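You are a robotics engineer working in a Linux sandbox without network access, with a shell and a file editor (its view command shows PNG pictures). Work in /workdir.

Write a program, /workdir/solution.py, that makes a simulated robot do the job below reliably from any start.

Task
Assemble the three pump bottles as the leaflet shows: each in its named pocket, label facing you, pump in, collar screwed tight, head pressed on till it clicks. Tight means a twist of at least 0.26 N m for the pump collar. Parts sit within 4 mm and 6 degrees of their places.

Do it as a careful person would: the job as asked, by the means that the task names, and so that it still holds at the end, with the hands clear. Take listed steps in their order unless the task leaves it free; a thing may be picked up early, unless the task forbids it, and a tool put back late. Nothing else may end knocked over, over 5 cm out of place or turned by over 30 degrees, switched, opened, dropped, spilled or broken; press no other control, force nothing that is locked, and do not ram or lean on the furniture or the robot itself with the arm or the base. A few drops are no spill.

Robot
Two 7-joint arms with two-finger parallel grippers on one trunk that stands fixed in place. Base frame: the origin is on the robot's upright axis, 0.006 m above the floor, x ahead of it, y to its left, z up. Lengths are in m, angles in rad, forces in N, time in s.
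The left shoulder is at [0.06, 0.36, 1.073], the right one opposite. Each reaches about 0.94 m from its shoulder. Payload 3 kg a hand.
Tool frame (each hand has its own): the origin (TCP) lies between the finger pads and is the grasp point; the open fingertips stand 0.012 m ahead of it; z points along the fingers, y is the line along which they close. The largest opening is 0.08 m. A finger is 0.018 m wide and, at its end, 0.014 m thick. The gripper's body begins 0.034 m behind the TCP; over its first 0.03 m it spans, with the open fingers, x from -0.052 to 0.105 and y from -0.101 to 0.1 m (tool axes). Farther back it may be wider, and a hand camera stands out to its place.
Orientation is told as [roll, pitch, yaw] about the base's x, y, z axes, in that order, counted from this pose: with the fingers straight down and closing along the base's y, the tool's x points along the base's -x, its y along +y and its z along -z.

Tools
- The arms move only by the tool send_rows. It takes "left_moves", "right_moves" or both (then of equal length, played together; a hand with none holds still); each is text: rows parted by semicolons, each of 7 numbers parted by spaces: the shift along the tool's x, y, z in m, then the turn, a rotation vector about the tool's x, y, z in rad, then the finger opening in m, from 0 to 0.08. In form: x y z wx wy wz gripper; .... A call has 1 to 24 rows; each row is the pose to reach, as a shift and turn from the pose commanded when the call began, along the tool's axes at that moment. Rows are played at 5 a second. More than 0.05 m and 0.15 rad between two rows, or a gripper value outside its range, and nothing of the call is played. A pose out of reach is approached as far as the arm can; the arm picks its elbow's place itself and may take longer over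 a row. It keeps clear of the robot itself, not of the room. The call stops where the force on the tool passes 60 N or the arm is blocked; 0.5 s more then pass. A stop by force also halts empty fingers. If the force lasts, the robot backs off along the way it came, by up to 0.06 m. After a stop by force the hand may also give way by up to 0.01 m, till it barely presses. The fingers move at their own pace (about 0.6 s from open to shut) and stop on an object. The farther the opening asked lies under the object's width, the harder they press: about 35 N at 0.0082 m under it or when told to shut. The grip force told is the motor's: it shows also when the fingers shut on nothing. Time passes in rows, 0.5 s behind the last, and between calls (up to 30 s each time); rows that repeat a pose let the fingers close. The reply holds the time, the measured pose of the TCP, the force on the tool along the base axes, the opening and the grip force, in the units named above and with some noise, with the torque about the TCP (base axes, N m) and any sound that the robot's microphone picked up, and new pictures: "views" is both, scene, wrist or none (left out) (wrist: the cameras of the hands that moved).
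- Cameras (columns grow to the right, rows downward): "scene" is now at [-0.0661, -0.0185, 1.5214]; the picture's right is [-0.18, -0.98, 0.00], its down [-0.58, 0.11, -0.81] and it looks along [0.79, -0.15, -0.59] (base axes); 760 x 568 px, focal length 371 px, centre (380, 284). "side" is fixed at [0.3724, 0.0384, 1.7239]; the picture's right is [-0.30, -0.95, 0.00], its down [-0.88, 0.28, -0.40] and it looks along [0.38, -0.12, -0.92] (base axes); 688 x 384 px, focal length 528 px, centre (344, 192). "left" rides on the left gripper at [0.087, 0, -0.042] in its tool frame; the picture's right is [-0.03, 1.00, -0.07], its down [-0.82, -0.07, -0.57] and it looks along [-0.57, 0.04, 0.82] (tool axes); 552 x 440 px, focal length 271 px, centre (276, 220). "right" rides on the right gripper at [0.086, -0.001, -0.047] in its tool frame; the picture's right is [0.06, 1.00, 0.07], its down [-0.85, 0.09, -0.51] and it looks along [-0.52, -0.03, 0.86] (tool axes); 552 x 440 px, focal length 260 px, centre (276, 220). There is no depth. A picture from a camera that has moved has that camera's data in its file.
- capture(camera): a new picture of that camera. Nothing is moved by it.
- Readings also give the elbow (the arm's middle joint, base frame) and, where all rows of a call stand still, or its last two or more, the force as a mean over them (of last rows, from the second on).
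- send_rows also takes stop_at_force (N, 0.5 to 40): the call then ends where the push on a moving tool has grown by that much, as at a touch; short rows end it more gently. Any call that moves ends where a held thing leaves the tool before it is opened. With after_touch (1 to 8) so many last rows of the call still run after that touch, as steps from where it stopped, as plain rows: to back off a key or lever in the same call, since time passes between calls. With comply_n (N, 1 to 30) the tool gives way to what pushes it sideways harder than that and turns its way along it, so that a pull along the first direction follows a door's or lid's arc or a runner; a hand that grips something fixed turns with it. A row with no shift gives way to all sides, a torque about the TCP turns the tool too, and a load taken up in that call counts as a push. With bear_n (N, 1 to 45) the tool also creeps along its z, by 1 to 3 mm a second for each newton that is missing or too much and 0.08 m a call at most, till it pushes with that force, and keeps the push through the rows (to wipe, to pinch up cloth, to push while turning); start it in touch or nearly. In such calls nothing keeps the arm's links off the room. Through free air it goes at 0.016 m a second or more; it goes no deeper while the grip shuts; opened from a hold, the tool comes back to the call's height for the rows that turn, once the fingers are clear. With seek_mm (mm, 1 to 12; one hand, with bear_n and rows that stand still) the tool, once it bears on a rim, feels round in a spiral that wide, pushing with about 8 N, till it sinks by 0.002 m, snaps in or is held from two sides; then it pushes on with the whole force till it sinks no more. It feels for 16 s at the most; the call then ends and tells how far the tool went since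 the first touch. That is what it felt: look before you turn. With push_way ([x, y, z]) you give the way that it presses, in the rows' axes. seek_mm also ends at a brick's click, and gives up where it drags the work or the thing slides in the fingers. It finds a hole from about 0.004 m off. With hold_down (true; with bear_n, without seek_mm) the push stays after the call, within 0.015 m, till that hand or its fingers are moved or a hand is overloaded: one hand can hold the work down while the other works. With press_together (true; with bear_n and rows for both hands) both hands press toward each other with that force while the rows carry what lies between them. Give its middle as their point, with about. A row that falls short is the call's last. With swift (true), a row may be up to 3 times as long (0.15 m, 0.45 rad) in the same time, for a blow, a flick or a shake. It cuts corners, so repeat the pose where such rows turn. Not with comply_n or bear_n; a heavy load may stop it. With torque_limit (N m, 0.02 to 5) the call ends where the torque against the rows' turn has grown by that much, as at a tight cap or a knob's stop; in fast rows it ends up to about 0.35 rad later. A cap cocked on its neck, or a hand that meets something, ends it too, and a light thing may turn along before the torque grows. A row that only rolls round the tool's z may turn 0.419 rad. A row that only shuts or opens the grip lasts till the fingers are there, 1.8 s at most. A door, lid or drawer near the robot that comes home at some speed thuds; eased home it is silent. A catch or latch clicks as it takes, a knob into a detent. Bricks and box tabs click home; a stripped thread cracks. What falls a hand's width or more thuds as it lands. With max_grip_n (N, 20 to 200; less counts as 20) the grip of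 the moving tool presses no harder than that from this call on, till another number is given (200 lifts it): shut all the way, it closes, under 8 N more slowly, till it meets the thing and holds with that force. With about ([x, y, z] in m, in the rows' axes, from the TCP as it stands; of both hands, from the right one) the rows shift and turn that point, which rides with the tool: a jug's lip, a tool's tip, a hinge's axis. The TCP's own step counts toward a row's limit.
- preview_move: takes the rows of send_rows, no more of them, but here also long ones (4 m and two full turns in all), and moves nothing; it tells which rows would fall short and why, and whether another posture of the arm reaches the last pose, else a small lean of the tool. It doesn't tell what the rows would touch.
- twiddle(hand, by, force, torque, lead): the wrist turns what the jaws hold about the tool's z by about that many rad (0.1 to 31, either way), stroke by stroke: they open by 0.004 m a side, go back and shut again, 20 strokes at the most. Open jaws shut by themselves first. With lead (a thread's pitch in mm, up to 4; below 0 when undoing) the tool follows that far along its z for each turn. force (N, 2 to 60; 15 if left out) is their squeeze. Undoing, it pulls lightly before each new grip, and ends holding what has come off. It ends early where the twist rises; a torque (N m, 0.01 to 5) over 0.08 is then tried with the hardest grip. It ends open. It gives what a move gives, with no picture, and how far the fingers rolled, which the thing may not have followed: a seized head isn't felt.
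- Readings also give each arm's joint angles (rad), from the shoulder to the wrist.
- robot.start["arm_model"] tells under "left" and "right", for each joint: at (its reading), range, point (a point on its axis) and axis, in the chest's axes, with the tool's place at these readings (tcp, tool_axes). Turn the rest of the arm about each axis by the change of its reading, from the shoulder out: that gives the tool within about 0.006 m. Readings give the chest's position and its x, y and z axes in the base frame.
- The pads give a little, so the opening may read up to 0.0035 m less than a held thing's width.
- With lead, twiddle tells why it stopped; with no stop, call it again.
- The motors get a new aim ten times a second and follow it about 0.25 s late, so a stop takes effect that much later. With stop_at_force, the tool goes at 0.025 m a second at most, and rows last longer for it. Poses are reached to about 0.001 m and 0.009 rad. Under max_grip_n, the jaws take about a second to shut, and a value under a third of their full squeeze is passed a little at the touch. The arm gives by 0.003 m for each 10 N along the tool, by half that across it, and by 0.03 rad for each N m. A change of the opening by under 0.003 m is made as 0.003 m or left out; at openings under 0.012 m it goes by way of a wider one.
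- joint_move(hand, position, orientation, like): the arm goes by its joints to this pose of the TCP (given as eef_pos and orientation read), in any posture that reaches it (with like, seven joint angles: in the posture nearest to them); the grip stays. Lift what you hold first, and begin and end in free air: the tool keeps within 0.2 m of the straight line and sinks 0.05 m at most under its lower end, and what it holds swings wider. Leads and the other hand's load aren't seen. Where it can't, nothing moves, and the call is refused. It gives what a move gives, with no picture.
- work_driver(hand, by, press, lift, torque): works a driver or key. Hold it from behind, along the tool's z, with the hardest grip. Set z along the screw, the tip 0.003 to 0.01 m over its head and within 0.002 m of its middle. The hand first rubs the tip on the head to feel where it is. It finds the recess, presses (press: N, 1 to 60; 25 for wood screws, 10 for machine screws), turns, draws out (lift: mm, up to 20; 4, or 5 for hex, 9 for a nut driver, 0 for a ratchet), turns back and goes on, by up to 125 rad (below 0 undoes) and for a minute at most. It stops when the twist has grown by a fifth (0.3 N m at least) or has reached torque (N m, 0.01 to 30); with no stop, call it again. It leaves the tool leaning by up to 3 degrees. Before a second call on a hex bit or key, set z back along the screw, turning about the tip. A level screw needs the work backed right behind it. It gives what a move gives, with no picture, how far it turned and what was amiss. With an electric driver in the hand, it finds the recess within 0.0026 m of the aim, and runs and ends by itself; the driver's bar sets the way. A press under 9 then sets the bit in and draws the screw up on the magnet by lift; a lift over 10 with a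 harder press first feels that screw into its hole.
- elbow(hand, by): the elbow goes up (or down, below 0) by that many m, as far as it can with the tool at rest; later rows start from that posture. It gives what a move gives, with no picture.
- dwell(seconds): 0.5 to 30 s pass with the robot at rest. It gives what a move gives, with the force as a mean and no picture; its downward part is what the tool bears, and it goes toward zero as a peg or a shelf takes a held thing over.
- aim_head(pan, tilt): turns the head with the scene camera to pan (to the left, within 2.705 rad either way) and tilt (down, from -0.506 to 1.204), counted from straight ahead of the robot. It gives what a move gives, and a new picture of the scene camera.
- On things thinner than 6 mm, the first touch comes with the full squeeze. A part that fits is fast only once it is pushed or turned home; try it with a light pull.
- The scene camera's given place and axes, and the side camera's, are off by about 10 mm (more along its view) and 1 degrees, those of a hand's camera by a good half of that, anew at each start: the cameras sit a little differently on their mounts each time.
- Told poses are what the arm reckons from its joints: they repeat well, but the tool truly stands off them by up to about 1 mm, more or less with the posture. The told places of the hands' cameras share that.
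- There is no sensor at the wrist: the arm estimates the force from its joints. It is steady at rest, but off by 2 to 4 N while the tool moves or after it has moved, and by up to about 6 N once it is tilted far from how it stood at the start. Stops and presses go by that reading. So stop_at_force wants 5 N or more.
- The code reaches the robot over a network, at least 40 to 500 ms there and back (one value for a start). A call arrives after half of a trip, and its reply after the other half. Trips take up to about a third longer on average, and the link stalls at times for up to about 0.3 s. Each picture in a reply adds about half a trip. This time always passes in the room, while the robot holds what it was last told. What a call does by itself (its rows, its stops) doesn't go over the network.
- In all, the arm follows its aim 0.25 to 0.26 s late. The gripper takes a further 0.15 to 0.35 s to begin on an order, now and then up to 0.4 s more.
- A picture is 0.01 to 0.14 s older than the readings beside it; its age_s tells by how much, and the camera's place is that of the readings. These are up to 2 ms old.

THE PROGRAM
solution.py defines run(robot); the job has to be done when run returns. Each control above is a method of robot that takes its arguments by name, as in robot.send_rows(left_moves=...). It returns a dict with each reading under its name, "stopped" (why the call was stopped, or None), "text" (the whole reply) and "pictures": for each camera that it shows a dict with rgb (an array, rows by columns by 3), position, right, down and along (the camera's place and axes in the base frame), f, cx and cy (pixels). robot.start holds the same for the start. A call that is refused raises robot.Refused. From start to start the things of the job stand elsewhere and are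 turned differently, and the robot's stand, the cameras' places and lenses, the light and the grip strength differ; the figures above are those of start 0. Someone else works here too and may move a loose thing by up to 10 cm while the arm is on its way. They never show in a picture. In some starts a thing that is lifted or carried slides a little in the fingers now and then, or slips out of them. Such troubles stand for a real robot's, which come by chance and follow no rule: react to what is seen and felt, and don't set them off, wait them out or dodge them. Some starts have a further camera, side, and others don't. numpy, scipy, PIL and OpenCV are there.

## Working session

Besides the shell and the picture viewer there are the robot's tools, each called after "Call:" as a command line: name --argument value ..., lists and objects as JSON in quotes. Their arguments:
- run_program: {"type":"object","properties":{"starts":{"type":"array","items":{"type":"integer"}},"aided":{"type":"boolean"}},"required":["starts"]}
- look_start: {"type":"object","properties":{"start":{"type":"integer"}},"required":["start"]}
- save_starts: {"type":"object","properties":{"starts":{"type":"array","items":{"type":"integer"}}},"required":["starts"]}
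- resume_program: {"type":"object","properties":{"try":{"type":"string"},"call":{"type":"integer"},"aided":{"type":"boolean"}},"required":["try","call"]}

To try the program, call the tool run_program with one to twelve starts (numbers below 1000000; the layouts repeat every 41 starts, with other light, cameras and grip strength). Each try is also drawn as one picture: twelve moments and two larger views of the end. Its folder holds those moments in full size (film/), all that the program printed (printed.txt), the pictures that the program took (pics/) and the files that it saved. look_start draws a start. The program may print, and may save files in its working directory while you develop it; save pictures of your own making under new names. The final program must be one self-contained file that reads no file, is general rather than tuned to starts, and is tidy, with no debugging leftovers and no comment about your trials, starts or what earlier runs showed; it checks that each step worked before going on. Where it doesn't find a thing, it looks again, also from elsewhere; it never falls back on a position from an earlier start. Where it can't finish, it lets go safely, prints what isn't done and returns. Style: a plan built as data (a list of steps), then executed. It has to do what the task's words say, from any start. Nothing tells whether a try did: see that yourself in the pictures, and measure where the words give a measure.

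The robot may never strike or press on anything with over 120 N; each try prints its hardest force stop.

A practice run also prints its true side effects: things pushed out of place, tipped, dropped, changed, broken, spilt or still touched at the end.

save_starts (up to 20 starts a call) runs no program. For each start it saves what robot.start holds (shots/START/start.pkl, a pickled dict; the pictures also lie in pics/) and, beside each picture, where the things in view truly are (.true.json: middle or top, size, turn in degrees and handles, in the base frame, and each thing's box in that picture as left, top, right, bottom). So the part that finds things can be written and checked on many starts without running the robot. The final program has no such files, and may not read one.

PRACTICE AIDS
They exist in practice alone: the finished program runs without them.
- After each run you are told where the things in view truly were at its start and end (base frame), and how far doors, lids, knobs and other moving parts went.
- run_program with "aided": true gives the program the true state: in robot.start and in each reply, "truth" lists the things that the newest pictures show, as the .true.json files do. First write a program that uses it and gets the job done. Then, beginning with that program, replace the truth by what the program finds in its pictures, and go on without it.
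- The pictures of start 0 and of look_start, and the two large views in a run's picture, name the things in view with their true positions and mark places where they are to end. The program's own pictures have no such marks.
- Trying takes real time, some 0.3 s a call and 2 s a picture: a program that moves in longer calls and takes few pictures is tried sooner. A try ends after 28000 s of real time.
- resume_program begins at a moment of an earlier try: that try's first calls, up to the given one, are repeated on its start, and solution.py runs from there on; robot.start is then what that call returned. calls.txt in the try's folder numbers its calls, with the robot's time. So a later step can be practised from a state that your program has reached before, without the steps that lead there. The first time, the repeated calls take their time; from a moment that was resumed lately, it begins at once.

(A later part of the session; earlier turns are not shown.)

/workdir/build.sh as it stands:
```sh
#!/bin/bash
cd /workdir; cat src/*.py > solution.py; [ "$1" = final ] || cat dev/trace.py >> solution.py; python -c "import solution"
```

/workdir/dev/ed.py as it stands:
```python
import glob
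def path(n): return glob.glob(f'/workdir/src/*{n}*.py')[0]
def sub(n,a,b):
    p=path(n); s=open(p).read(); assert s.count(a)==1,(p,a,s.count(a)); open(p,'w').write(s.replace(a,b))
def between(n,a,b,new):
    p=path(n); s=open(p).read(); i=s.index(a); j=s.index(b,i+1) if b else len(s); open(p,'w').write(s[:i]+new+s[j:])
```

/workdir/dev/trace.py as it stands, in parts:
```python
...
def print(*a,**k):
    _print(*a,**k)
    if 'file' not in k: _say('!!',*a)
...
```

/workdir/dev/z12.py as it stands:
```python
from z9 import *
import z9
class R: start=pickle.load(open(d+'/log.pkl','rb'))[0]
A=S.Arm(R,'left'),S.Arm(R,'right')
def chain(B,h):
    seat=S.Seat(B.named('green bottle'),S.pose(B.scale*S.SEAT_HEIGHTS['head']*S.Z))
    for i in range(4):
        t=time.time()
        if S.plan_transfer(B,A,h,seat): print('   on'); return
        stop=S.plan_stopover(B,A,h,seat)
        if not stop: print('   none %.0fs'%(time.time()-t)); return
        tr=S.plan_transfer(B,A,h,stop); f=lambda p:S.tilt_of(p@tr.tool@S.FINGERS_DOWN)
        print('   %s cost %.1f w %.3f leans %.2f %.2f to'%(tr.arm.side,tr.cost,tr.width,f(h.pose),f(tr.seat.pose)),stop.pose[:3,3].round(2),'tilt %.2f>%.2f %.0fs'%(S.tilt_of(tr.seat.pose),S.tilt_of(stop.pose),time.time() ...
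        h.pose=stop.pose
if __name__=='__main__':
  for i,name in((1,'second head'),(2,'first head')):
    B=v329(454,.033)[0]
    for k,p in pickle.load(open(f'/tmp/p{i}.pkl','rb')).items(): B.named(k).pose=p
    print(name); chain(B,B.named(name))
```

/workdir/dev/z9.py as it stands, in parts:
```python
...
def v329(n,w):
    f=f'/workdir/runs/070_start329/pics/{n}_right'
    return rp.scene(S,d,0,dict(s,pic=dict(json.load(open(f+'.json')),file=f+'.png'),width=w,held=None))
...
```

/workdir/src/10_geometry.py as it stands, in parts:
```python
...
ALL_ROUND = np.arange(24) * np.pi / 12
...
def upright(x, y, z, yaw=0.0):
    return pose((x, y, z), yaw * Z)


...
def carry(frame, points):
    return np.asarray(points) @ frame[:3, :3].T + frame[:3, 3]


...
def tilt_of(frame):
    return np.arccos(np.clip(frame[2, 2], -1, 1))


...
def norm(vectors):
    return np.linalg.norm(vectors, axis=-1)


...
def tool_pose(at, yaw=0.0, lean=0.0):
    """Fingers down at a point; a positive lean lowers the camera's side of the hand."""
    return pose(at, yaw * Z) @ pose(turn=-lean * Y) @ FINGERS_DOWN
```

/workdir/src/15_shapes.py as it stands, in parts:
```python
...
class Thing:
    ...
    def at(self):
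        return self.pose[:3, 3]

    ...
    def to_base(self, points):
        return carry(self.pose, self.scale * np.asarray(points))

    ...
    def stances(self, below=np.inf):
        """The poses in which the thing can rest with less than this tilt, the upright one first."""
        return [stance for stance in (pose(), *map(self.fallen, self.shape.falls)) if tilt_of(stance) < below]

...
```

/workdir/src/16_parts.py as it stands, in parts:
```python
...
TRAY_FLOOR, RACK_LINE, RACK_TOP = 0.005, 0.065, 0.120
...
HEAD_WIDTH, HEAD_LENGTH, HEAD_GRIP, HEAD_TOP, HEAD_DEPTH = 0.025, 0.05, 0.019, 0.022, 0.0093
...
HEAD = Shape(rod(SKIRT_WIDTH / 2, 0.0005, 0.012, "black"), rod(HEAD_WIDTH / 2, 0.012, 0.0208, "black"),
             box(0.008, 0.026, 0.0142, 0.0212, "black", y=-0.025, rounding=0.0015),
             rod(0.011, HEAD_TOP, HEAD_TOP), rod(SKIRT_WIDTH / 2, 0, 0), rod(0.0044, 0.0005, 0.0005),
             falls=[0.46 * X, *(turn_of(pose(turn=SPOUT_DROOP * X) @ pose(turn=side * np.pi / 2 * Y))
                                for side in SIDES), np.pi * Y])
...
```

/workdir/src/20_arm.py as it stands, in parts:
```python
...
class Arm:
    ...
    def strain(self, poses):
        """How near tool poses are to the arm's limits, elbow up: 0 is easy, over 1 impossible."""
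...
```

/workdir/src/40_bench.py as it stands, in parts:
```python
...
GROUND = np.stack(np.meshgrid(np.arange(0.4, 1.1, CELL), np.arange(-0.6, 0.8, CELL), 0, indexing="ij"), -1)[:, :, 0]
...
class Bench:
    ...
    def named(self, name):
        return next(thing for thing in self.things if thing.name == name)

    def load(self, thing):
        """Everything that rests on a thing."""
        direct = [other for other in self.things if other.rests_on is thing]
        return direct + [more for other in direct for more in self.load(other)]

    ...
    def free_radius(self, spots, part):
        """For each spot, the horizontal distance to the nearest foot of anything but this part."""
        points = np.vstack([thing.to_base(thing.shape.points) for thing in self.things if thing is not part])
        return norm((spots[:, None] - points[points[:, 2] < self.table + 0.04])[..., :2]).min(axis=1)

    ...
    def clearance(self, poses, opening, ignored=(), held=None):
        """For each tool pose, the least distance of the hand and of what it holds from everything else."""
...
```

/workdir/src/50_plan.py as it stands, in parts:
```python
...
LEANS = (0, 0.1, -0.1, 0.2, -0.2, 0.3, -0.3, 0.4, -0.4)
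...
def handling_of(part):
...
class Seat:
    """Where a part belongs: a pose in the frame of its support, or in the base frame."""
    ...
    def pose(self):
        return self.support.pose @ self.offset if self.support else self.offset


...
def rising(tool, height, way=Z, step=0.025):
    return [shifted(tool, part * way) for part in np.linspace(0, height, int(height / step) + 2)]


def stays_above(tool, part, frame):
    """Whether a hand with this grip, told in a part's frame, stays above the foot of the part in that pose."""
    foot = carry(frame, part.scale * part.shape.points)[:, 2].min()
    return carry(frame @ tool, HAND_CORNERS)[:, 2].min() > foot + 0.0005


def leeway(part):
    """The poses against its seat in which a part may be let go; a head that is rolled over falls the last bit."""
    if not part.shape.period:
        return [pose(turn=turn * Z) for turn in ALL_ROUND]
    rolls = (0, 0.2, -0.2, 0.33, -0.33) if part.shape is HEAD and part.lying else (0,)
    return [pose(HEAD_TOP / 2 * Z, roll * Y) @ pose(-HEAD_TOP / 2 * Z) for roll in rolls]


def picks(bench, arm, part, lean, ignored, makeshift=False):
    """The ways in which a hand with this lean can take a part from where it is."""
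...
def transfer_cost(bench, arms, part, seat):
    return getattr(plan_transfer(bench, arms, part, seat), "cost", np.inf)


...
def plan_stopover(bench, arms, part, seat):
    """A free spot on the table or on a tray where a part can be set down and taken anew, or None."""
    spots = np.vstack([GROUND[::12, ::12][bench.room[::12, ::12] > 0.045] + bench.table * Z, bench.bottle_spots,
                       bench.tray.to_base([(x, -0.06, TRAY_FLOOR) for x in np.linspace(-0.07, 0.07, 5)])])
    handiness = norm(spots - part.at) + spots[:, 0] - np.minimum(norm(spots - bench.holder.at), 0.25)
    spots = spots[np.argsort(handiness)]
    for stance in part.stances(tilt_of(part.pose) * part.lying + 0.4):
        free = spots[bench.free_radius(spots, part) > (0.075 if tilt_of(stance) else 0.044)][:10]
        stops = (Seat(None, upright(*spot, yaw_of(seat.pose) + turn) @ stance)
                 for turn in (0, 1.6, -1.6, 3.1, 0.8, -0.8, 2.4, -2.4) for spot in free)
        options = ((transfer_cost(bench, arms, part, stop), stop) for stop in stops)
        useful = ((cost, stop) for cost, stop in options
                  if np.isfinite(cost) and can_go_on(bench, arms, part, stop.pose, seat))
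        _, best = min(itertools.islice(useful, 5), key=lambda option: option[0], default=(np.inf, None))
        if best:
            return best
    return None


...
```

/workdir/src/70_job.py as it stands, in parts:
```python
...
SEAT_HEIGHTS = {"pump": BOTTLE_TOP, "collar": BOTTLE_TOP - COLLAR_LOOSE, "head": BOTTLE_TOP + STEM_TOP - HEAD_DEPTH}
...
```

```bash
cd /workdir/dev && cat > z14.py <<'EOF'
from z12 import *
B=v329(454,.033)[0]
for k,p in pickle.load(open(f'/tmp/p1.pkl','rb')).items(): B.named(k).pose=p
h=B.named('second head'); arm=A[1]
spots = np.vstack([S.GROUND[::12, ::12][B.room[::12, ::12] > 0.045] + B.table * S.Z, B.bottle_spots, B.tray.to_base([(x, -0.06, S.TRAY_FLOOR) for x in np.linspace(-0.07, 0.07, 5)])])
print(np.column_stack([spots,B.free_radius(spots,h)]).round(3)[B.free_radius(spots,h)>.04]); print('holder',B.holder.at)
sp=spots[B.free_radius(spots,h)>.075]; sp=sp[np.argmin(S.norm(sp-h.at))]; print(sp)
st=h.stances()
for y in (0,1.6,3.1,-1.6): print('same stance',S.transfer_cost(B,A,h,S.Seat(None,S.upright(*sp,y)@st[4])))
for a,b in((4,2),(4,3),(2,0),(3,0),(2,1)):
  for y in (0,1.6,3.1,-1.6):
    h.pose=S.upright(*sp,y)@st[a]
    print(a,b,y,len(list(p for l in S.LEANS for p in S.picks(B,arm,h,l,(h,),True))),np.array([S.transfer_cost(B,A,h,S.Seat(None,S.upright(*sp,y2)@st[b])) for y2 in (0,1.6,3.1,-1.6)]).round(1),flush=True)
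EOF
time python z14.py
```

```text
[[ 0.64   0.24   0.733  0.074]
 [ 0.64   0.6    0.733  0.434]
 [ 0.7    0.6    0.733  0.437]
 [ 0.7    0.66   0.733  0.497]
 [ 0.7    0.72   0.733  0.557]
 [ 0.76  -0.06   0.733  0.061]
 [ 0.76   0.     0.733  0.057]
 [ 0.76   0.06   0.733  0.054]
 [ 0.76   0.12   0.733  0.05 ]
 [ 0.76   0.18   0.733  0.051]
 [ 0.76   0.6    0.733  0.442]
 [ 0.76   0.66   0.733  0.501]
 [ 0.76   0.72   0.733  0.561]
 [ 0.82  -0.06   0.733  0.077]
 [ 0.82   0.     0.733  0.117]
 [ 0.82   0.06   0.733  0.113]
 [ 0.82   0.12   0.733  0.11 ]
 [ 0.82   0.18   0.733  0.109]
 [ 0.82   0.66   0.733  0.511]
 [ 0.88  -0.12   0.733  0.055]
 [ 0.88  -0.06   0.733  0.093]
 [ 0.88   0.     0.733  0.147]
 [ 0.88   0.06   0.733  0.173]
 [ 0.88   0.12   0.733  0.17 ]
 [ 0.88   0.18   0.733  0.169]
 [ 0.88   0.66   0.733  0.526]
 [ 0.94  -0.36   0.733  0.102]
 [ 0.94  -0.3    0.733  0.105]
 [ 0.94  -0.24   0.733  0.108]
 [ 0.94   0.18   0.733  0.228]
 [ 0.94   0.24   0.733  0.241]
 [ 0.94   0.54   0.733  0.442]
 [ 0.94   0.6    0.733  0.495]
 [ 0.94   0.66   0.733  0.548]
 [ 1.    -0.36   0.733  0.162]
 [ 1.    -0.3    0.733  0.165]
 [ 1.    -0.24   0.733  0.168]
 [ 1.     0.3    0.733  0.319]
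 [ 1.     0.36   0.733  0.35 ]
 [ 1.     0.42   0.733  0.387]
 [ 1.     0.48   0.733  0.429]
 [ 1.     0.54   0.733  0.476]
 [ 1.     0.6    0.733  0.525]
 [ 1.     0.66   0.733  0.576]
 [ 0.665 -0.206  0.738  0.047]]
holder [0.6616 0.0407 0.7331]
[ 0.94   -0.3     0.7331]
same stance inf
same stance inf
same stance inf
same stance inf
4 2 0 0 [inf inf inf inf]
4 2 1.6 0 [inf inf inf inf]
4 2 3.1 1 [inf inf inf inf]
4 2 -1.6 0 [inf inf inf inf]
4 3 0 0 [inf inf inf inf]
4 3 1.6 0 [inf inf inf inf]
4 3 3.1 1 [inf inf inf inf]
4 3 -1.6 0 [inf inf inf inf]
2 0 0 0 [inf inf inf inf]
2 0 1.6 0 [inf inf inf inf]
2 0 3.1 0 [inf inf inf inf]
2 0 -1.6 0 [inf inf inf inf]
3 0 0 0 [inf inf inf inf]
3 0 1.6 0 [inf inf inf inf]
3 0 3.1 0 [inf inf inf inf]
3 0 -1.6 0 [inf inf inf inf]
2 1 0 0 [inf inf inf inf]
2 1 1.6 0 [inf inf inf inf]
2 1 3.1 0 [inf inf inf inf]
2 1 -1.6 0 [inf inf inf inf]
real	0m3.366s
user	0m3.478s
sys	0m0.060s
```

```bash
cd /workdir/dev && cat > z14.py <<'EOF'
from z12 import *
B=v329(454,.033)[0]
for k,p in pickle.load(open(f'/tmp/p1.pkl','rb')).items(): B.named(k).pose=p
h=B.named('second head'); arm=A[1]; p0=h.pose
print(B.tray.pose.round(2))
st=h.stances()
for sp in (B.tray.to_base((-.06,-.05,.005)),np.array((.82,0,B.table))):
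  h.pose=p0; print(sp,B.free_radius(sp[None],h))
  print('same stance',[S.transfer_cost(B,A,h,S.Seat(None,S.upright(*sp,y)@st[4])) for y in (0,1.6,3.1,-1.6)])
  for a,b in((4,2),(2,0)):
    for y in (0,1.6,3.1,-1.6):
      h.pose=S.upright(*sp,y)@st[a]
      print(a,b,y,len(list(p for l in S.LEANS for p in S.picks(B,arm,h,l,(h,),True))),np.array([S.transfer_cost(B,A,h,S.Seat(None,S.upright(*sp,y2)@st[b])) for y2 in (0,1.6,3.1,-1.6)]).round(1),flush=True)
EOF
time python z14.py
```

```text
[[ 0.05  1.    0.    0.72]
 [-1.    0.05  0.   -0.27]
 [ 0.    0.    1.    0.73]
 [ 0.    0.    0.    1.  ]]
[ 0.6746 -0.215   0.7378] [0.0569]
same stance [np.float64(1.5799617199265104), inf, np.float64(6.173579539112413), inf]
4 2 0 19 [inf inf 0.9 inf]
4 2 1.6 1 [inf inf inf inf]
4 2 3.1 13 [inf inf inf inf]
4 2 -1.6 0 [inf inf inf inf]
2 0 0 11 [inf inf inf inf]
2 0 1.6 0 [inf inf inf inf]
2 0 3.1 14 [inf inf inf inf]
2 0 -1.6 0 [inf inf inf inf]
[0.82   0.     0.7331] [0.1171]
same stance [inf, inf, np.float64(3.6805008145769027), inf]
4 2 0 2 [inf inf inf inf]
4 2 1.6 3 [inf inf inf inf]
4 2 3.1 3 [inf inf inf inf]
4 2 -1.6 0 [inf inf inf inf]
2 0 0 2 [inf inf inf inf]
2 0 1.6 0 [inf inf inf inf]
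2 0 3.1 2 [inf inf inf inf]
2 0 -1.6 0 [inf inf inf inf]
real	0m13.583s
user	0m13.588s
sys	0m0.088s
```

```bash
cd /workdir/dev && cat > z15.py <<'EOF'
from z12 import *
B=v329(454,.033)[0]
for k,p in pickle.load(open(f'/tmp/p1.pkl','rb')).items(): B.named(k).pose=p
h=B.named('second head'); arm=A[1]; p0=h.pose
st=h.stances()
for sp in (B.tray.to_base((-.06,-.05,.005)),np.array((.82,0,B.table))):
  for a in (2,3):
    h.pose=S.upright(*sp,0)@st[a]; seat=S.upright(*sp,0); print(sp,a)
    for p in (p for l in S.LEANS for p in S.picks(B,arm,h,l,(h,),True)):
      if p.width<.03: continue
      o=[]
      for play in S.leeway(h):
        g=seat@play@p.tool
        o.append('%.2f %s s%.1f c%.0f'%(S.tilt_of(g@S.FINGERS_DOWN),'AB'[not S.stays_above(p.tool,h,seat@play)],arm.strain(g),1e3*B.clearance(S.rising(g,.14),p.opening,(h,)).min()))
      print('%.2f %.1f:'%(S.tilt_of(h.pose@p.tool@S.FINGERS_DOWN),p.cost),' | '.join(o))
EOF
time python z15.py
```

```text
[ 0.6746 -0.215   0.7378] 2
0.32 5.1: 1.25 B s4.1 c-28 | 1.45 B s5.0 c-23 | 1.06 B s3.0 c-37 | 1.57 B s5.6 c-36 | 0.93 A s2.2 c-31
0.22 3.8: 1.35 B s4.6 c-26 | 1.55 B s5.5 c-35 | 1.16 B s3.5 c-35 | 1.67 B s6.0 c-62 | 1.03 B s2.8 c-36
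0.12 2.7: 1.45 B s5.0 c-23 | 1.65 B s5.9 c-52 | 1.26 B s4.0 c-29 | 1.77 B s6.3 c-88 | 1.13 B s3.3 c-37
0.02 1.8: 1.55 B s5.4 c-33 | 1.75 B s6.2 c-79 | 1.35 B s4.5 c-27 | 1.87 B s6.6 c-112 | 1.23 B s3.9 c-31
[ 0.6746 -0.215   0.7378] 3
[0.82   0.     0.7331] 2
0.55 1.4: 1.02 B s8.5 c-57 | 1.22 B s9.6 c-78 | 0.83 B s7.4 c-41 | 1.34 B s10.2 c-89 | 0.70 B s6.6 c-42
0.45 1.6: 1.12 B s9.1 c-67 | 1.32 B s10.1 c-86 | 0.93 B s8.0 c-46 | 1.44 B s10.6 c-96 | 0.80 B s7.2 c-44
[0.82   0.     0.7331] 3
real	0m1.269s
user	0m1.387s
sys	0m0.060s
```

```bash
cd /workdir/dev && cat > z16.py <<'EOF'
from z12 import *
B=v329(454,.033)[0]
for k,p in pickle.load(open(f'/tmp/p1.pkl','rb')).items(): B.named(k).pose=p
h=B.named('second head'); arm=A[1]; p0=h.pose
st=h.stances()
def f(g,tool,fr): return '%.2f %s s%.1f c%.0f'%(S.tilt_of(g@S.FINGERS_DOWN),'AB'[not S.stays_above(tool,h,fr)],arm.strain(g),1e3*B.clearance(S.rising(g,.07),.057,(h,)).min())
for sp in (B.tray.to_base((-.04,-.05,.005)),B.tray.to_base((-.04,-.02,.005)),B.tray.to_base((-.04,-.08,.005))):
    h.pose=S.upright(*sp,0)@st[3]; print(sp)
    for hold in S.handling_of(h).holds[:4]:
      for l in S.LEANS[:5]:
        tool=S.tool_pose(hold.at,hold.yaw,hold.lean+l); g=h.pose@tool
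        if S.tilt_of(g@S.FINGERS_DOWN)>1.2: continue
        pl=min(S.leeway(h),key=lambda p:S.tilt_of(p@tool@S.FINGERS_DOWN))
        print('%.2f'%(hold.lean+l),f(g,tool,h.pose),'=>',' | '.join(f(S.upright(*sp,y)@pl@tool,tool,S.upright(*sp,y)@pl) for y in (0,1.6,3.1,-1.6)))
EOF
time python z16.py
```

```text
[ 0.6754 -0.234   0.7378]
0.72 0.85 A s1.6 c-30 => 0.40 A s0.4 c-1 | 0.40 A s0.0 c-15 | 0.40 A s0.1 c-10 | 0.40 A s1.7 c-15
0.82 0.75 A s1.0 c-20 => 0.50 A s0.6 c-1 | 0.50 A s0.0 c-14 | 0.50 A s0.1 c-12 | 0.50 A s1.8 c-16
0.62 0.95 B s2.2 c-31 => 0.31 A s0.1 c-1 | 0.31 A s0.0 c-16 | 0.31 A s0.1 c-12 | 0.31 A s1.6 c-13
0.92 0.65 A s0.4 c-20 => 0.60 B s0.7 c-3 | 0.60 B s0.0 c-13 | 0.60 B s0.1 c-20 | 0.60 B s1.8 c-18
0.52 1.05 B s2.8 c-35 => 0.21 A s0.0 c-1 | 0.21 A s0.0 c-17 | 0.21 A s0.0 c-12 | 0.21 A s1.5 c-11
-1.15 0.42 A s0.3 c-13 => 0.83 A s0.4 c-2 | 0.83 A s0.0 c-13 | 0.83 A s1.0 c-26 | 0.83 A s0.0 c-19
-1.05 0.52 B s0.3 c-17 => 0.73 A s0.5 c-2 | 0.73 A s0.0 c-13 | 0.73 A s0.4 c-25 | 0.73 A s0.0 c-16
-1.25 0.32 A s0.3 c-11 => 0.93 A s0.7 c-2 | 0.93 A s0.1 c-12 | 0.93 A s1.6 c-30 | 0.93 A s0.1 c-21
-0.95 0.62 B s0.3 c-19 => 0.63 A s0.7 c-1 | 0.63 A s0.0 c-13 | 0.63 A s0.0 c-21 | 0.63 A s0.0 c-18
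-1.35 0.22 A s0.3 c-11 => 1.03 B s0.9 c-5 | 1.03 B s0.3 c-12 | 1.03 B s2.2 c-34 | 1.03 B s0.3 c-20
[ 0.7038 -0.2327  0.7378]
0.72 0.85 A s2.4 c-27 => 0.40 A s0.3 c11 | 0.40 A s0.0 c-22 | 0.40 A s0.0 c-16 | 0.40 A s1.7 c-21
0.82 0.75 A s1.8 c-27 => 0.50 A s0.5 c9 | 0.50 A s0.0 c-22 | 0.50 A s0.0 c-22 | 0.50 A s1.7 c-21
0.62 0.95 B s3.0 c-25 => 0.31 A s0.0 c12 | 0.31 A s0.0 c-22 | 0.31 A s0.0 c-11 | 0.31 A s1.6 c-22
0.92 0.65 A s1.2 c-25 => 0.60 B s0.6 c-3 | 0.60 B s0.0 c-22 | 0.60 B s0.5 c-22 | 0.60 B s1.8 c-21
0.52 1.05 B s3.6 c-21 => 0.21 A s0.0 c12 | 0.21 A s0.0 c-22 | 0.21 A s0.0 c-10 | 0.21 A s1.5 c-22
-1.15 0.42 A s0.3 c-10 => 0.83 A s0.3 c6 | 0.83 A s0.0 c-21 | 0.83 A s1.8 c-32 | 0.83 A s0.0 c-22
-1.05 0.52 B s0.4 c-18 => 0.73 A s0.6 c9 | 0.73 A s0.0 c-22 | 0.73 A s1.2 c-28 | 0.73 A s0.0 c-21
-1.25 0.32 A s0.3 c-11 => 0.93 A s0.6 c3 | 0.93 A s0.1 c-22 | 0.93 A s2.4 c-31 | 0.93 A s0.1 c-22
-0.95 0.62 B s1.0 c-24 => 0.63 A s0.7 c9 | 0.63 A s0.0 c-22 | 0.63 A s0.6 c-22 | 0.63 A s0.0 c-21
-1.35 0.22 A s0.3 c-12 => 1.03 B s0.9 c-2 | 1.03 B s0.3 c-22 | 1.03 B s3.0 c-25 | 1.03 B s0.4 c-22
[ 0.647  -0.2353  0.7378]
0.72 0.85 A s0.8 c-36 => 0.40 A s0.5 c-7 | 0.40 A s0.0 c-3 | 0.40 A s0.1 c-14 | 0.40 A s1.8 c4
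0.82 0.75 A s0.2 c-26 => 0.50 A s0.7 c-7 | 0.50 A s0.0 c-3 | 0.50 A s0.1 c-13 | 0.50 A s1.8 c4
0.62 0.95 B s1.4 c-37 => 0.31 A s0.2 c-7 | 0.31 A s0.0 c-3 | 0.31 A s0.1 c-13 | 0.31 A s1.7 c4
0.92 0.65 A s0.0 c-13 => 0.60 B s0.8 c-7 | 0.60 B s0.0 c-4 | 0.60 B s0.1 c-8 | 0.60 B s1.9 c-3
0.52 1.05 B s2.0 c-27 => 0.21 A s0.0 c-7 | 0.21 A s0.0 c-4 | 0.21 A s0.0 c-12 | 0.21 A s1.6 c3
-1.15 0.42 A s0.3 c-13 => 0.83 A s0.5 c-7 | 0.83 A s0.0 c-6 | 0.83 A s0.2 c-30 | 0.83 A s0.0 c-11
-1.05 0.52 B s0.3 c-10 => 0.73 A s0.4 c-7 | 0.73 A s0.0 c-3 | 0.73 A s0.0 c-16 | 0.73 A s0.0 c3
-1.25 0.32 A s0.3 c-12 => 0.93 A s0.7 c-7 | 0.93 A s0.1 c-11 | 0.93 A s0.8 c-36 | 0.93 A s0.1 c-22
-0.95 0.62 B s0.3 c-11 => 0.63 A s0.7 c-7 | 0.63 A s0.0 c-3 | 0.63 A s0.0 c-3 | 0.63 A s0.0 c3
-1.35 0.22 A s0.3 c-13 => 1.03 B s0.8 c-7 | 1.03 B s0.3 c-13 | 1.03 B s1.4 c-35 | 1.03 B s0.3 c-35
real	0m1.046s
user	0m1.025s
sys	0m0.109s
```

```bash
cd /workdir/dev && cat rp.py | head -60; python - <<'EOF'
from ed import *
sub('50','''        free = spots[bench.free_radius(spots, part) > (0.075 if tilt_of(stance) else 0.044)][:10]
''','''        footprint = norm(carry(stance, part.scale * part.shape.points)[:, :2]).max()
        free = spots[bench.free_radius(spots, part) > footprint + 0.007][:10]
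''')
EOF
cd .. && ./build.sh && cd dev && time python z12.py; ls -d ../runs/06[5-9]* ../runs/07* | tr '\n' ' '
```

```text
"""replay a run offline with the run's own solution.py; snapshots at each picture"""
import sys,pickle,glob,types,copy,os,io,numpy as np,cv2
from lib import overlay,grid,load
class End(BaseException): pass
class Fake:
    class Refused(Exception): pass
    def __init__(s,d,upto): 
        s.d=d; s.start,s.log=pickle.load(open(d+'/log.pkl','rb')); s.i=0; s.n=0; s.upto=upto; s.files=iter(sorted((f for f in glob.glob(d+'/pics/*.png') if '/000_' not in f),key=lambda f:int(os.path.basename(f).split('_')[0])))
    def __getattr__(s,name):
        if name.startswith('__'): raise AttributeError(name)
        def call(**k):
            if s.hook: s.hook(s.n)
            if s.n>=s.upto or s.i>=len(s.log): raise End()
            nm,r=s.log[s.i]; s.i+=1
            assert nm==name,(s.n,nm,name)
            if isinstance(r,str): raise s.Refused(r)
            s.n+=1
            for c,p in r['pictures'].items(): p['file']=next(s.files); p['rgb']=cv2.imread(p['file'])[...,::-1].copy()
            return r
        return call
def folder(n): return glob.glob(f'/workdir/runs/{n}')[0] if 'start' in n else sorted(glob.glob(f'/workdir/runs/*_start{n}'))[-1]
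def snaps(name):
    """{call number: (things, view data)} as the program believed just after using that picture"""
    d=folder(name); fn=d+'/snaps.pkl'
    if os.path.exists(fn): return d,pickle.load(open(fn,'rb'))
    S=types.ModuleType('R'); sys.modules['R']=S; S._REPLAY=1
    exec(compile(open(d+'/solution.py').read(),d+'/solution.py','exec'),S.__dict__); S._T.f=io.StringIO(); S._print=lambda *a,**k:0
    R=Fake(d,1e9); out={}; last={}
    init=S.View.__init__
    def vi(v,arm,p): init(v,arm,p); last[R.n]=(arm,p,arm.width)
    S.View.__init__=vi
    def hook(n):
        if n in last and n not in out:
            arm,p,w=last[n]; B=S._T.job.bench
            out[n]=dict(things=[(t.name,t.pose.copy(),t.scale,t.rests_on and t.rests_on.name,t.lost) for t in B.things],table=B.table,side=arm.side,pic={a:b for a,b in p.items() if a!='rgb'},width=w,told=arm.told_mount,err=arm.mount_error,balance=arm.balance,held=arm.held and arm.held.name,truth=S._T.truth,tool=arm.pose,room=B.room,backdrop=B.backdrop)
    R.hook=hook
    try: S.run(R)
    except End: pass
    except Exception as e: print('replay ended:',repr(e))
    hook(R.n); pickle.dump(out,open(fn,'wb')); return d,out
def scene(S,d,n,s):
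    from lib import FakeArm
    a=FakeArm(S,s['side'],s['told']); a.mount_error=s['err']; a.balance=s['balance']; a.width=s['width']; a.pose=s['tool']
    rgb=cv2.imread(s['pic']['file'])[...,::-1].copy(); v=S.View(a,{**s['pic'],'rgb':rgb}); v.rgb=rgb
    B=S.Bench(); sh={'holder':S.HOLDER,'pump':S.PUMP,'collar':S.COLLAR,'head':S.HEAD,'tray':S.PUMP_TRAY}
    B.things=[S.Thing(nm,sh.get(nm.split()[-1]) or S.BOTTLES[nm.split()[0]],p.copy(),k,lost=l) for nm,p,k,r,l in s['things']]
    for t,x in zip(B.things,s['things']): t.rests_on=x[3] and B.named(x[3])
    if B.things: B.holder=B.things[0]; B.scale=B.holder.scale
    B.tray=next((t for t in B.things if t.kind=='tray'),None); B.table=s['table']; B.room=s['room']; B.backdrop=s['backdrop']; a.held=s['held'] and B.named(s['held'])
    return B,v
if __name__=='__main__':
    S=load(); ims=[]
    for arg in sys.argv[1:]:
        name,ns=arg.split(':'); d,sn=snaps(name)
        for n in map(int,ns.split(',')):
            B,v=scene(S,d,n,sn[n]); im=v.rgb[...,::-1].copy()
            for t in B.things:
                if not t.lost: im[v.cells(v.project(v.edges(t,B.things)['point']))]=(255,0,255)
            cv2.putText(im,f'{name}:{n}',(4,430),0,.5,(0,255,255),1); ims.append(im)
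    grid(ims,min(3,len(ims)))
second head
   right cost 1.6 w 0.017 leans 0.20 0.20 to [ 0.66 -0.2   0.76] tilt 3.14>3.14 151s
   right cost 0.0 w 0.017 leans 0.00 0.00 to [ 0.66 -0.2   0.76] tilt 3.14>3.14 283s
Still running in the background as job /tmp/bash_jobs.1000/397af98f74b3 (pid 22982).
```

```bash
cd /workdir && kill -- -$(cat /tmp/bash_jobs.1000/397af98f74b3/pid); grep -H "slipped" runs/*/printed.txt | cut -c1-150; ls -d runs/* | wc -l; grep -l "_DROP=" runs/*/solution.py | tr '\n' ' '
```

```text
runs/023_start203/printed.txt:Trying to set the holder with its name plates to the front: the holder slipped out of the fingers.
runs/030_start223/printed.txt:Trying to set the holder with its name plates to the front: the holder slipped out of the fingers.
runs/032_start231/printed.txt:Trying to stand the middle bottle in its pocket: the green bottle slipped out of the fingers.
runs/033_start227/printed.txt:Trying to stand the right bottle in its pocket: the blue bottle slipped out of the fingers.
runs/033_start227/printed.txt:Trying to stand the middle bottle in its pocket: the green bottle slipped out of the fingers.
runs/033_start227/printed.txt:Trying to stand the left bottle in its pocket: the brown bottle slipped out of the fingers.
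runs/033_start230/printed.txt:Trying to stand the right bottle in its pocket: the blue bottle slipped out of the fingers.
runs/033_start230/printed.txt:Trying to stand the middle bottle in its pocket: the green bottle slipped out of the fingers.
runs/033_start230/printed.txt:Trying to stand the left bottle in its pocket: the brown bottle slipped out of the fingers.
runs/033_start231/printed.txt:Trying to stand the right bottle in its pocket: the blue bottle slipped out of the fingers.
runs/033_start231/printed.txt:Trying to stand the middle bottle in its pocket: the green bottle slipped out of the fingers.
runs/033_start231/printed.txt:Trying to stand the left bottle in its pocket: the brown bottle slipped out of the fingers.
runs/033_start233/printed.txt:Trying to stand the right bottle in its pocket: the blue bottle slipped out of the fingers.
runs/033_start233/printed.txt:Trying to stand the middle bottle in its pocket: the green bottle slipped out of the fingers.
runs/033_start233/printed.txt:Trying to stand the left bottle in its pocket: the brown bottle slipped out of the fingers.
runs/034_start239/printed.txt:Trying to stand the right bottle in its pocket: the blue bottle slipped out of the fingers.
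runs/039_start215/printed.txt:Trying to stand the left bottle in its pocket: the brown bottle slipped out of the fingers.
runs/050_start245/printed.txt:Trying to stand the middle bottle in its pocket: the green bottle slipped out of the fingers.
runs/050_start272/printed.txt:Trying to stand the left bottle in its pocket: the brown bottle slipped out of the fingers.
runs/050_start273/printed.txt:Trying to stand the right bottle in its pocket: the blue bottle slipped out of the fingers.
runs/051_start278/printed.txt:Trying to stand the middle bottle in its pocket: the green bottle slipped out of the fingers.
runs/051_start278/printed.txt:Trying to stand the left bottle in its pocket: the brown bottle slipped out of the fingers.
runs/055_start278/printed.txt:Trying to stand the middle bottle in its pocket: the green bottle slipped out of the fingers.
runs/060_start304/printed.txt:Trying to set the holder with its name plates to the front: the holder slipped out of the fingers.
runs/061_start313/printed.txt:Trying to set the holder with its name plates to the front: the holder slipped out of the fingers.
runs/061_start318/printed.txt:Trying to stand the left bottle in its pocket: the brown bottle slipped out of the fingers.
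runs/070_start329/printed.txt:Trying to put the middle head on: the first head slipped out of the fingers.
243
runs/033_start227/solution.py runs/033_start230/solution.py runs/033_start231/solution.py runs/033_start233/solution.py 
```

```bash
cd /workdir && cat src/*.py > /tmp/now.py && diff dev/final_070.py /tmp/now.py | head -220
```

```text
176c176
<     """Prisms that make up a body; it looks the same after a turn by period, and falls forward by tip."""
---
>     """Prisms that make up a body; it looks the same after a turn by period, and can rest turned by its falls."""
178,179c178,179
<     def __init__(self, *prisms, period=2 * np.pi, tip=0.0):
<         self.prisms, self.period, self.tip = prisms, period, tip
---
>     def __init__(self, *prisms, period=2 * np.pi, falls=()):
>         self.prisms, self.period, self.falls = prisms, period, falls
224,226c224,225
<     def tipped(self, share=1.0):
<         """The pose in which the thing rests over the origin when it has fallen forward, or a share of the way."""
<         turn = share * self.shape.tip * X
---
>     def fallen(self, turn):
>         """The pose in which the thing, turned so, touches the ground over the origin."""
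229a229,232
>     def stances(self, below=np.inf):
>         """The poses in which the thing can rest with less than this tilt, the upright one first."""
>         return [stance for stance in (pose(), *map(self.fallen, self.shape.falls)) if tilt_of(stance) < below]
> 
270c273,274
< HEAD_WIDTH, HEAD_GRIP, HEAD_TOP, HEAD_DEPTH = 0.025, 0.019, 0.022, 0.0093
---
> HEAD_WIDTH, HEAD_LENGTH, HEAD_GRIP, HEAD_TOP, HEAD_DEPTH = 0.025, 0.05, 0.019, 0.022, 0.0093
> SKIRT_WIDTH, SPOUT_DROOP = 0.018, 0.22
279c283
<                          rod(0.0091, BOTTLE_TOP, BOTTLE_TOP, "black"), period=np.pi / 2, tip=np.pi / 2)
---
>                          rod(0.0091, BOTTLE_TOP, BOTTLE_TOP, "black"), period=np.pi / 2, falls=[np.pi / 2 * X])
285,287c289,293
< HEAD = Shape(rod(0.009, 0.0005, 0.012, "black"), rod(0.0125, 0.012, 0.02, "black"),
<              rod(0.0105, 0.02, HEAD_TOP, "black"), box(0.008, 0.03, 0.0145, 0.0214, "black", y=-0.023, rounding=0.0015),
<              tip=0.46)
---
> HEAD = Shape(rod(SKIRT_WIDTH / 2, 0.0005, 0.012, "black"), rod(HEAD_WIDTH / 2, 0.012, 0.0208, "black"),
>              box(0.008, 0.026, 0.0142, 0.0212, "black", y=-0.025, rounding=0.0015),
>              rod(0.011, HEAD_TOP, HEAD_TOP), rod(SKIRT_WIDTH / 2, 0, 0), rod(0.0044, 0.0005, 0.0005),
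>              falls=[0.46 * X, *(turn_of(pose(turn=SPOUT_DROOP * X) @ pose(turn=side * np.pi / 2 * Y))
>                                 for side in SIDES), np.pi * Y])
716a723,724
>     if thing.shape is HEAD:
>         contrast = max(contrast, 0.23)  # Its gloss can make it lighter than a dark background.
968c976
<         """A head's sighting, upright or tipped onto its spout; the two look alike, so a tip has to show clearly."""
---
>         """A head's sighting in the stance that fits best; a mere tip onto the spout has to show clearly."""
971,972c979,980
<         sightings = []
<         for stance in (pose(), head.tipped()):
---
>         heading, sightings = np.arctan2(-head.pose[0, 1], head.pose[1, 1]), []
>         for stance in head.stances():
974c982
<             poses = [upright(*head.to_base(HEAD_GRIP * Z)[:2], floor, yaw_of(head.pose) + turn) @ stance
---
>             poses = [upright(*head.to_base(HEAD_GRIP * Z)[:2], floor, heading + turn) @ stance
978c986
<         return max(sightings, key=lambda seen: seen.agreement - 0.12 * tilt_of(seen.pose))
---
>         return max(sightings, key=lambda seen: seen.agreement + (0.04 if seen.lying else -0.11 * tilt_of(seen.pose)))
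986,987c994,995
<         fallen = [[middle @ upright(0, 0, floor, yaw) @ thing.tipped(share) for yaw in np.arange(0, 2 * np.pi, 0.18)]
<                   for floor, share in ((0.003, 1), (HOLDER_TOP, 1), (0.003, 0.75)) if thing.shape.tip]
---
>         fallen = [[middle @ upright(0, 0, floor, yaw) @ thing.fallen(share * fall) for yaw in np.arange(35) * 0.18]
>                   for floor, share in ((0.003, 1), (HOLDER_TOP, 1), (0.003, 0.75)) for fall in thing.shape.falls[:1]]
1119a1128,1136
>     if part.shape is HEAD and part.lying:
>         above = 0.0168 - HEAD_WIDTH * size / 2
>         holds = [Hold(carry(pose(turn=side * SPOUT_DROOP * Z), (side * above, -out * size, height * size)),
>                       side * SPOUT_DROOP + np.pi * (side * lean > 0), width * size, 0, True, lean)
>                  for out, height, width, leans in ((0.013, HEAD_GRIP, HEAD_LENGTH, (0.72, -1.15)),
>                                                    (0, 0.001, SKIRT_WIDTH, (1.6, -1.6)),
>                                                    (0, -0.0045, SKIRT_WIDTH, (2.2, -2.65, np.pi)))
>                  for lean in leans for side in SIDES]
>         return Handling(holds, 0.01, 0, 0.02, 2, SLANTS, 0.011)
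1126c1143
<                                            (0.013, 0.05, np.pi / 2 + np.linspace(-0.36, 0.36, 5)))
---
>                                            (0.013, HEAD_LENGTH, np.pi / 2 + np.linspace(-0.36, 0.36, 5)))
1183a1201,1214
> def stays_above(tool, part, frame):
>     """Whether a hand with this grip, told in a part's frame, stays above the foot of the part in that pose."""
>     foot = carry(frame, part.scale * part.shape.points)[:, 2].min()
>     return carry(frame @ tool, HAND_CORNERS)[:, 2].min() > foot + 0.0005
> 
> 
> def leeway(part):
>     """The poses against its seat in which a part may be let go; a head that is rolled over falls the last bit."""
>     if not part.shape.period:
>         return [pose(turn=turn * Z) for turn in ALL_ROUND]
>     rolls = (0, 0.2, -0.2, 0.33, -0.33) if part.shape is HEAD and part.lying else (0,)
>     return [pose(HEAD_TOP / 2 * Z, roll * Y) @ pose(-HEAD_TOP / 2 * Z) for roll in rolls]
> 
> 
1190c1221,1222
<         if hold.makeshift > makeshift or np.isinf(path_cost(bench, arm, [grip], opening, ignored)):
---
>         if (hold.makeshift > makeshift or not stays_above(tool, part, part.pose)
>                 or np.isinf(path_cost(bench, arm, [grip], opening, ignored))):
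1217,1218c1249,1250
<             for turn in (0,) if part.shape.period else ALL_ROUND:
<                 tool = seat.pose @ pose(turn=turn * Z) @ pick.tool
---
>             for play in (play for play in leeway(part) if stays_above(pick.tool, part, seat.pose @ play)):
>                 tool = seat.pose @ play @ pick.tool
1222c1254
<                     place_costs[key] = path_cost(bench, arm, path, pick.opening, ignored)
---
>                     place_costs[key] = path_cost(bench, arm, path, pick.opening, ignored) + 3 * tilt_of(play)
1224,1225c1256
<                     best = replace(pick, cost=pick.cost + place_costs[key],
<                                    seat=Seat(seat.support, seat.offset @ pose(turn=turn * Z)))
---
>                     best = replace(pick, cost=pick.cost + place_costs[key], seat=Seat(seat.support, seat.offset @ play))
1228a1260,1263
> def transfer_cost(bench, arms, part, seat):
>     return getattr(plan_transfer(bench, arms, part, seat), "cost", np.inf)
> 
> 
1230c1265
<     """Whether a part could easily be brought from another pose to its seat or, if it lay there, be stood up."""
---
>     """Whether a part could easily be brought from another pose to its seat or, if it lay there, be righted more."""
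1232,1233c1267,1271
<     seats = [Seat(None, upright(*part.at[:2], bench.table, yaw)) for yaw in ALL_ROUND[::3]] if part.lying else [seat]
<     easy = any(getattr(plan_transfer(bench, arms, part, each), "cost", np.inf) < 4 for each in seats)
---
>     seats = [seat]
>     if part.lying:
>         seats = [Seat(None, upright(*part.at[:2], bench.table + TRAY_FLOOR, yaw) @ stance)
>                  for stance in part.stances(tilt_of(stop) - 1.2) for yaw in ALL_ROUND[::3]]
>     easy = any(transfer_cost(bench, arms, part, each) < 4 for each in seats)
1244,1249c1282,1290
<     for stance, radius in [(pose(), 0.044), (part.tipped(), 0.075)][:1 + part.lying]:
<         free = spots[bench.free_radius(spots, part) > radius][:10]
<         transfers = (plan_transfer(bench, arms, part, Seat(None, upright(*spot, yaw_of(seat.pose) + turn) @ stance))
<                      for turn in (0, 1.6, -1.6, 3.1, 0.8, -0.8, 2.4, -2.4) for spot in free)
<         useful = (each for each in transfers if each and can_go_on(bench, arms, part, each.seat.pose, seat))
<         best = min(itertools.islice(useful, 5), key=lambda transfer: transfer.cost, default=None)
---
>     for stance in part.stances(tilt_of(part.pose) * part.lying + 0.4):
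>         footprint = norm(carry(stance, part.scale * part.shape.points)[:, :2]).max()
>         free = spots[bench.free_radius(spots, part) > footprint + 0.007][:10]
>         stops = (Seat(None, upright(*spot, yaw_of(seat.pose) + turn) @ stance)
>                  for turn in (0, 1.6, -1.6, 3.1, 0.8, -0.8, 2.4, -2.4) for spot in free)
>         options = ((transfer_cost(bench, arms, part, stop), stop) for stop in stops)
>         useful = ((cost, stop) for cost, stop in options
>                   if np.isfinite(cost) and can_go_on(bench, arms, part, stop.pose, seat))
>         _, best = min(itertools.islice(useful, 5), key=lambda option: option[0], default=(np.inf, None))
1251c1292
<             return best.seat
---
>             return best
1482c1523,1524
<         raise Trouble(f"the {part.name} does not stay in its place")
---
>         with trying(transfer, part):
>             raise Trouble(f"the {part.name} does not stay in its place")
1731c1773
<     def bring(self, part, seat, stopovers=2):
---
>     def bring(self, part, seat, stopovers=3):
1743c1785
<             stop = stopovers and part.shape.tip and plan_stopover(self.bench, self.arms, part, seat)
---
>             stop = stopovers and part.shape.falls and plan_stopover(self.bench, self.arms, part, seat)
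1774c1816
<             costs = {part: getattr(plan_transfer(bench, self.arms, part, seat), "cost", np.inf)
---
>             costs = {part: transfer_cost(bench, self.arms, part, seat)
```

```bash
cd /workdir/dev && python - <<'EOF'
from ed import *
sub('50','''width * size, 0, True, lean)
                 for out, height, width, leans in ((0.013, HEAD_GRIP, HEAD_LENGTH, (0.72, -1.15)),''','''width * size, 0, not out, lean)
                 for out, height, width, leans in ((0.013, HEAD_GRIP, HEAD_LENGTH, (0.9, -1.15)),''')
sub('50','if part.shape is HEAD and part.lying else (0,)','if tilt_of(part.pose) > 2.5 else (0,)')
sub('50','''        seats = [Seat(None, upright(*part.at[:2], bench.table + TRAY_FLOOR, yaw) @ stance)
                 for''','''        seats += [Seat(None, upright(*part.at[:2], bench.table + TRAY_FLOOR, yaw) @ stance)
                  for''')
EOF
cd .. && ./build.sh && cd dev && cat > z17.py <<'EOF'
from z12 import *
B=v329(454,.033)[0]
for k,p in pickle.load(open(f'/tmp/p1.pkl','rb')).items(): B.named(k).pose=p
h=B.named('second head'); arm=A[1]; B.things.remove(B.named('first head'))
st=h.stances(); bs=sorted((t for t in B.things if t.kind=='bottle'),key=lambda t:t.at[1])
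for sp in (B.tray.to_base((0,-.06,.005)),B.tray.to_base((-.05,-.07,.005)),B.tray.to_base((0.04,-.03,.005)),np.array((.78,0,B.table))):
  print(sp)
  for a in (2,3):
    o=[]
    for y in S.ALL_ROUND[::3]:
      h.pose=S.upright(*sp,y)@st[a]
      o.append('/'.join('%.1f'%S.transfer_cost(B,A,h,S.Seat(b,S.pose(B.scale*S.SEAT_HEIGHTS['head']*S.Z))) for b in bs[:2]))
    print(a,*o)
h.pose=S.upright(*sp,0)@st[2]
for hold in S.handling_of(h).holds[:4]:
  for l in (0,.1,-.1):
    tool=S.tool_pose(hold.at,hold.yaw,hold.lean+l)
    print('%.2f %.2f'%(hold.yaw,hold.lean+l),[' '.join('s%.1f'%a.strain(g) for a in A)+' c%.0f'%(1e3*B.clearance([g],.057,(h,b,*B.load(b)))[0]) for b in bs[:2] for g in [b.pose@S.pose(B.scale*S.SEAT_HEIGHTS['head']*S.Z)@tool]])
EOF
time python z17.py
```

```text
[ 0.6677 -0.2723  0.7378]
2 inf/inf inf/inf inf/inf inf/inf inf/inf inf/inf inf/inf inf/inf
3 inf/inf inf/inf inf/inf inf/inf inf/inf inf/inf inf/inf inf/inf
[ 0.6561 -0.2254  0.7378]
2 inf/inf inf/inf inf/inf inf/inf inf/inf inf/inf inf/inf inf/inf
3 inf/inf inf/inf inf/inf inf/inf inf/inf inf/inf inf/inf inf/inf
[ 0.6978 -0.3089  0.7378]
2 inf/inf inf/inf inf/inf inf/inf inf/inf inf/inf inf/inf inf/inf
3 inf/inf inf/inf inf/inf inf/inf inf/inf inf/inf inf/inf inf/inf
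[0.78   0.     0.7331]
2 inf/inf inf/inf inf/inf inf/inf inf/inf inf/inf inf/inf inf/inf
3 inf/inf inf/inf inf/inf inf/inf inf/inf inf/inf inf/inf inf/inf
-0.22 0.90 ['s0.0 s1.8 c-2', 's0.0 s3.0 c-0']
-0.22 1.00 ['s0.2 s1.8 c-7', 's0.2 s3.4 c-7']
-0.22 0.80 ['s0.0 s1.8 c2', 's0.0 s2.5 c7']
3.36 0.90 ['s2.4 s0.0 c50', 's1.8 s0.0 c-0']
3.36 1.00 ['s2.8 s0.3 c50', 's1.6 s0.3 c-7']
3.36 0.80 ['s2.0 s0.0 c50', 's1.9 s0.0 c7']
2.92 -1.15 ['s0.6 s2.3 c-14', 's0.6 s4.0 c-15']
2.92 -1.05 ['s0.4 s2.0 c-9', 's0.4 s3.6 c-12']
2.92 -1.25 ['s0.9 s2.7 c-15', 's0.9 s4.4 c-15']
0.22 -1.15 ['s3.3 s0.6 c50', 's1.8 s0.6 c-14']
0.22 -1.05 ['s3.0 s0.4 c50', 's1.5 s0.4 c-9']
0.22 -1.25 ['s3.6 s0.9 c50', 's2.1 s0.9 c-14']
real	0m8.937s
user	0m8.981s
sys	0m0.054s
```

```bash
cd /workdir/dev && cat > z18.py <<'EOF'
from z12 import *
B=v329(454,.033)[0]
for k,p in pickle.load(open(f'/tmp/p1.pkl','rb')).items(): B.named(k).pose=p
h=B.named('second head'); arm=A[1]; B.things.remove(B.named('first head'))
st=h.stances(); bs=sorted((t for t in B.things if t.kind=='bottle'),key=lambda t:t.at[1])
for sp in (B.tray.to_base((0,-.06,.005)),B.tray.to_base((-.05,-.07,.005)),B.tray.to_base((0.04,-.03,.005)),np.array((.78,0,B.table))):
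  print(sp)
  for a in (2,3):
    o=[]
    for y in S.ALL_ROUND[::3]:
      h.pose=S.upright(*sp,y)@st[a]
      o.append(sorted(round(float(S.tilt_of(p.tool@S.FINGERS_DOWN)*np.sign(p.tool[0,2])),2) for l in S.LEANS for p in S.picks(B,arm,h,l,(h,)))[:3])
    print(a,*o)
EOF
time python z18.py
```

```text
[ 0.6677 -0.2723  0.7378]
2 [-1.55, -1.45, -1.35] [-1.55, -1.45, -1.35] [] [] [-1.3, -1.2] [] [] [-1.1, -1.0, -0.9]
3 [1.2, 1.3] [] [] [0.8, 0.9, 1.0] [1.2, 1.25, 1.3] [0.8, 0.9, 1.0] [] [1.45, 1.55]
[ 0.6561 -0.2254  0.7378]
2 [-1.55, -1.45, -1.35] [-1.55, -1.45, -1.35] [] [-1.55] [-1.3, -1.2, -1.1] [] [] []
3 [1.1, 1.2, 1.3] [] [] [0.8, 0.9, 1.0] [1.2, 1.25, 1.3] [] [] []
[ 0.6978 -0.3089  0.7378]
2 [-1.55, -1.45, -1.35] [-1.35, -1.25, -1.15] [] [] [] [] [] [-1.35, -1.3, -1.25]
3 [] [] [] [0.7, 0.8, 0.9] [1.15, 1.25, 1.35] [0.8, 0.9, 1.0] [] []
[0.78   0.     0.7331]
2 [-1.3, -1.2] [] [-1.25, -1.15, -1.1] [] [] [] [] []
3 [] [] [] [] [1.2, 1.3] [] [] []
real	0m3.793s
user	0m3.833s
sys	0m0.074s
```

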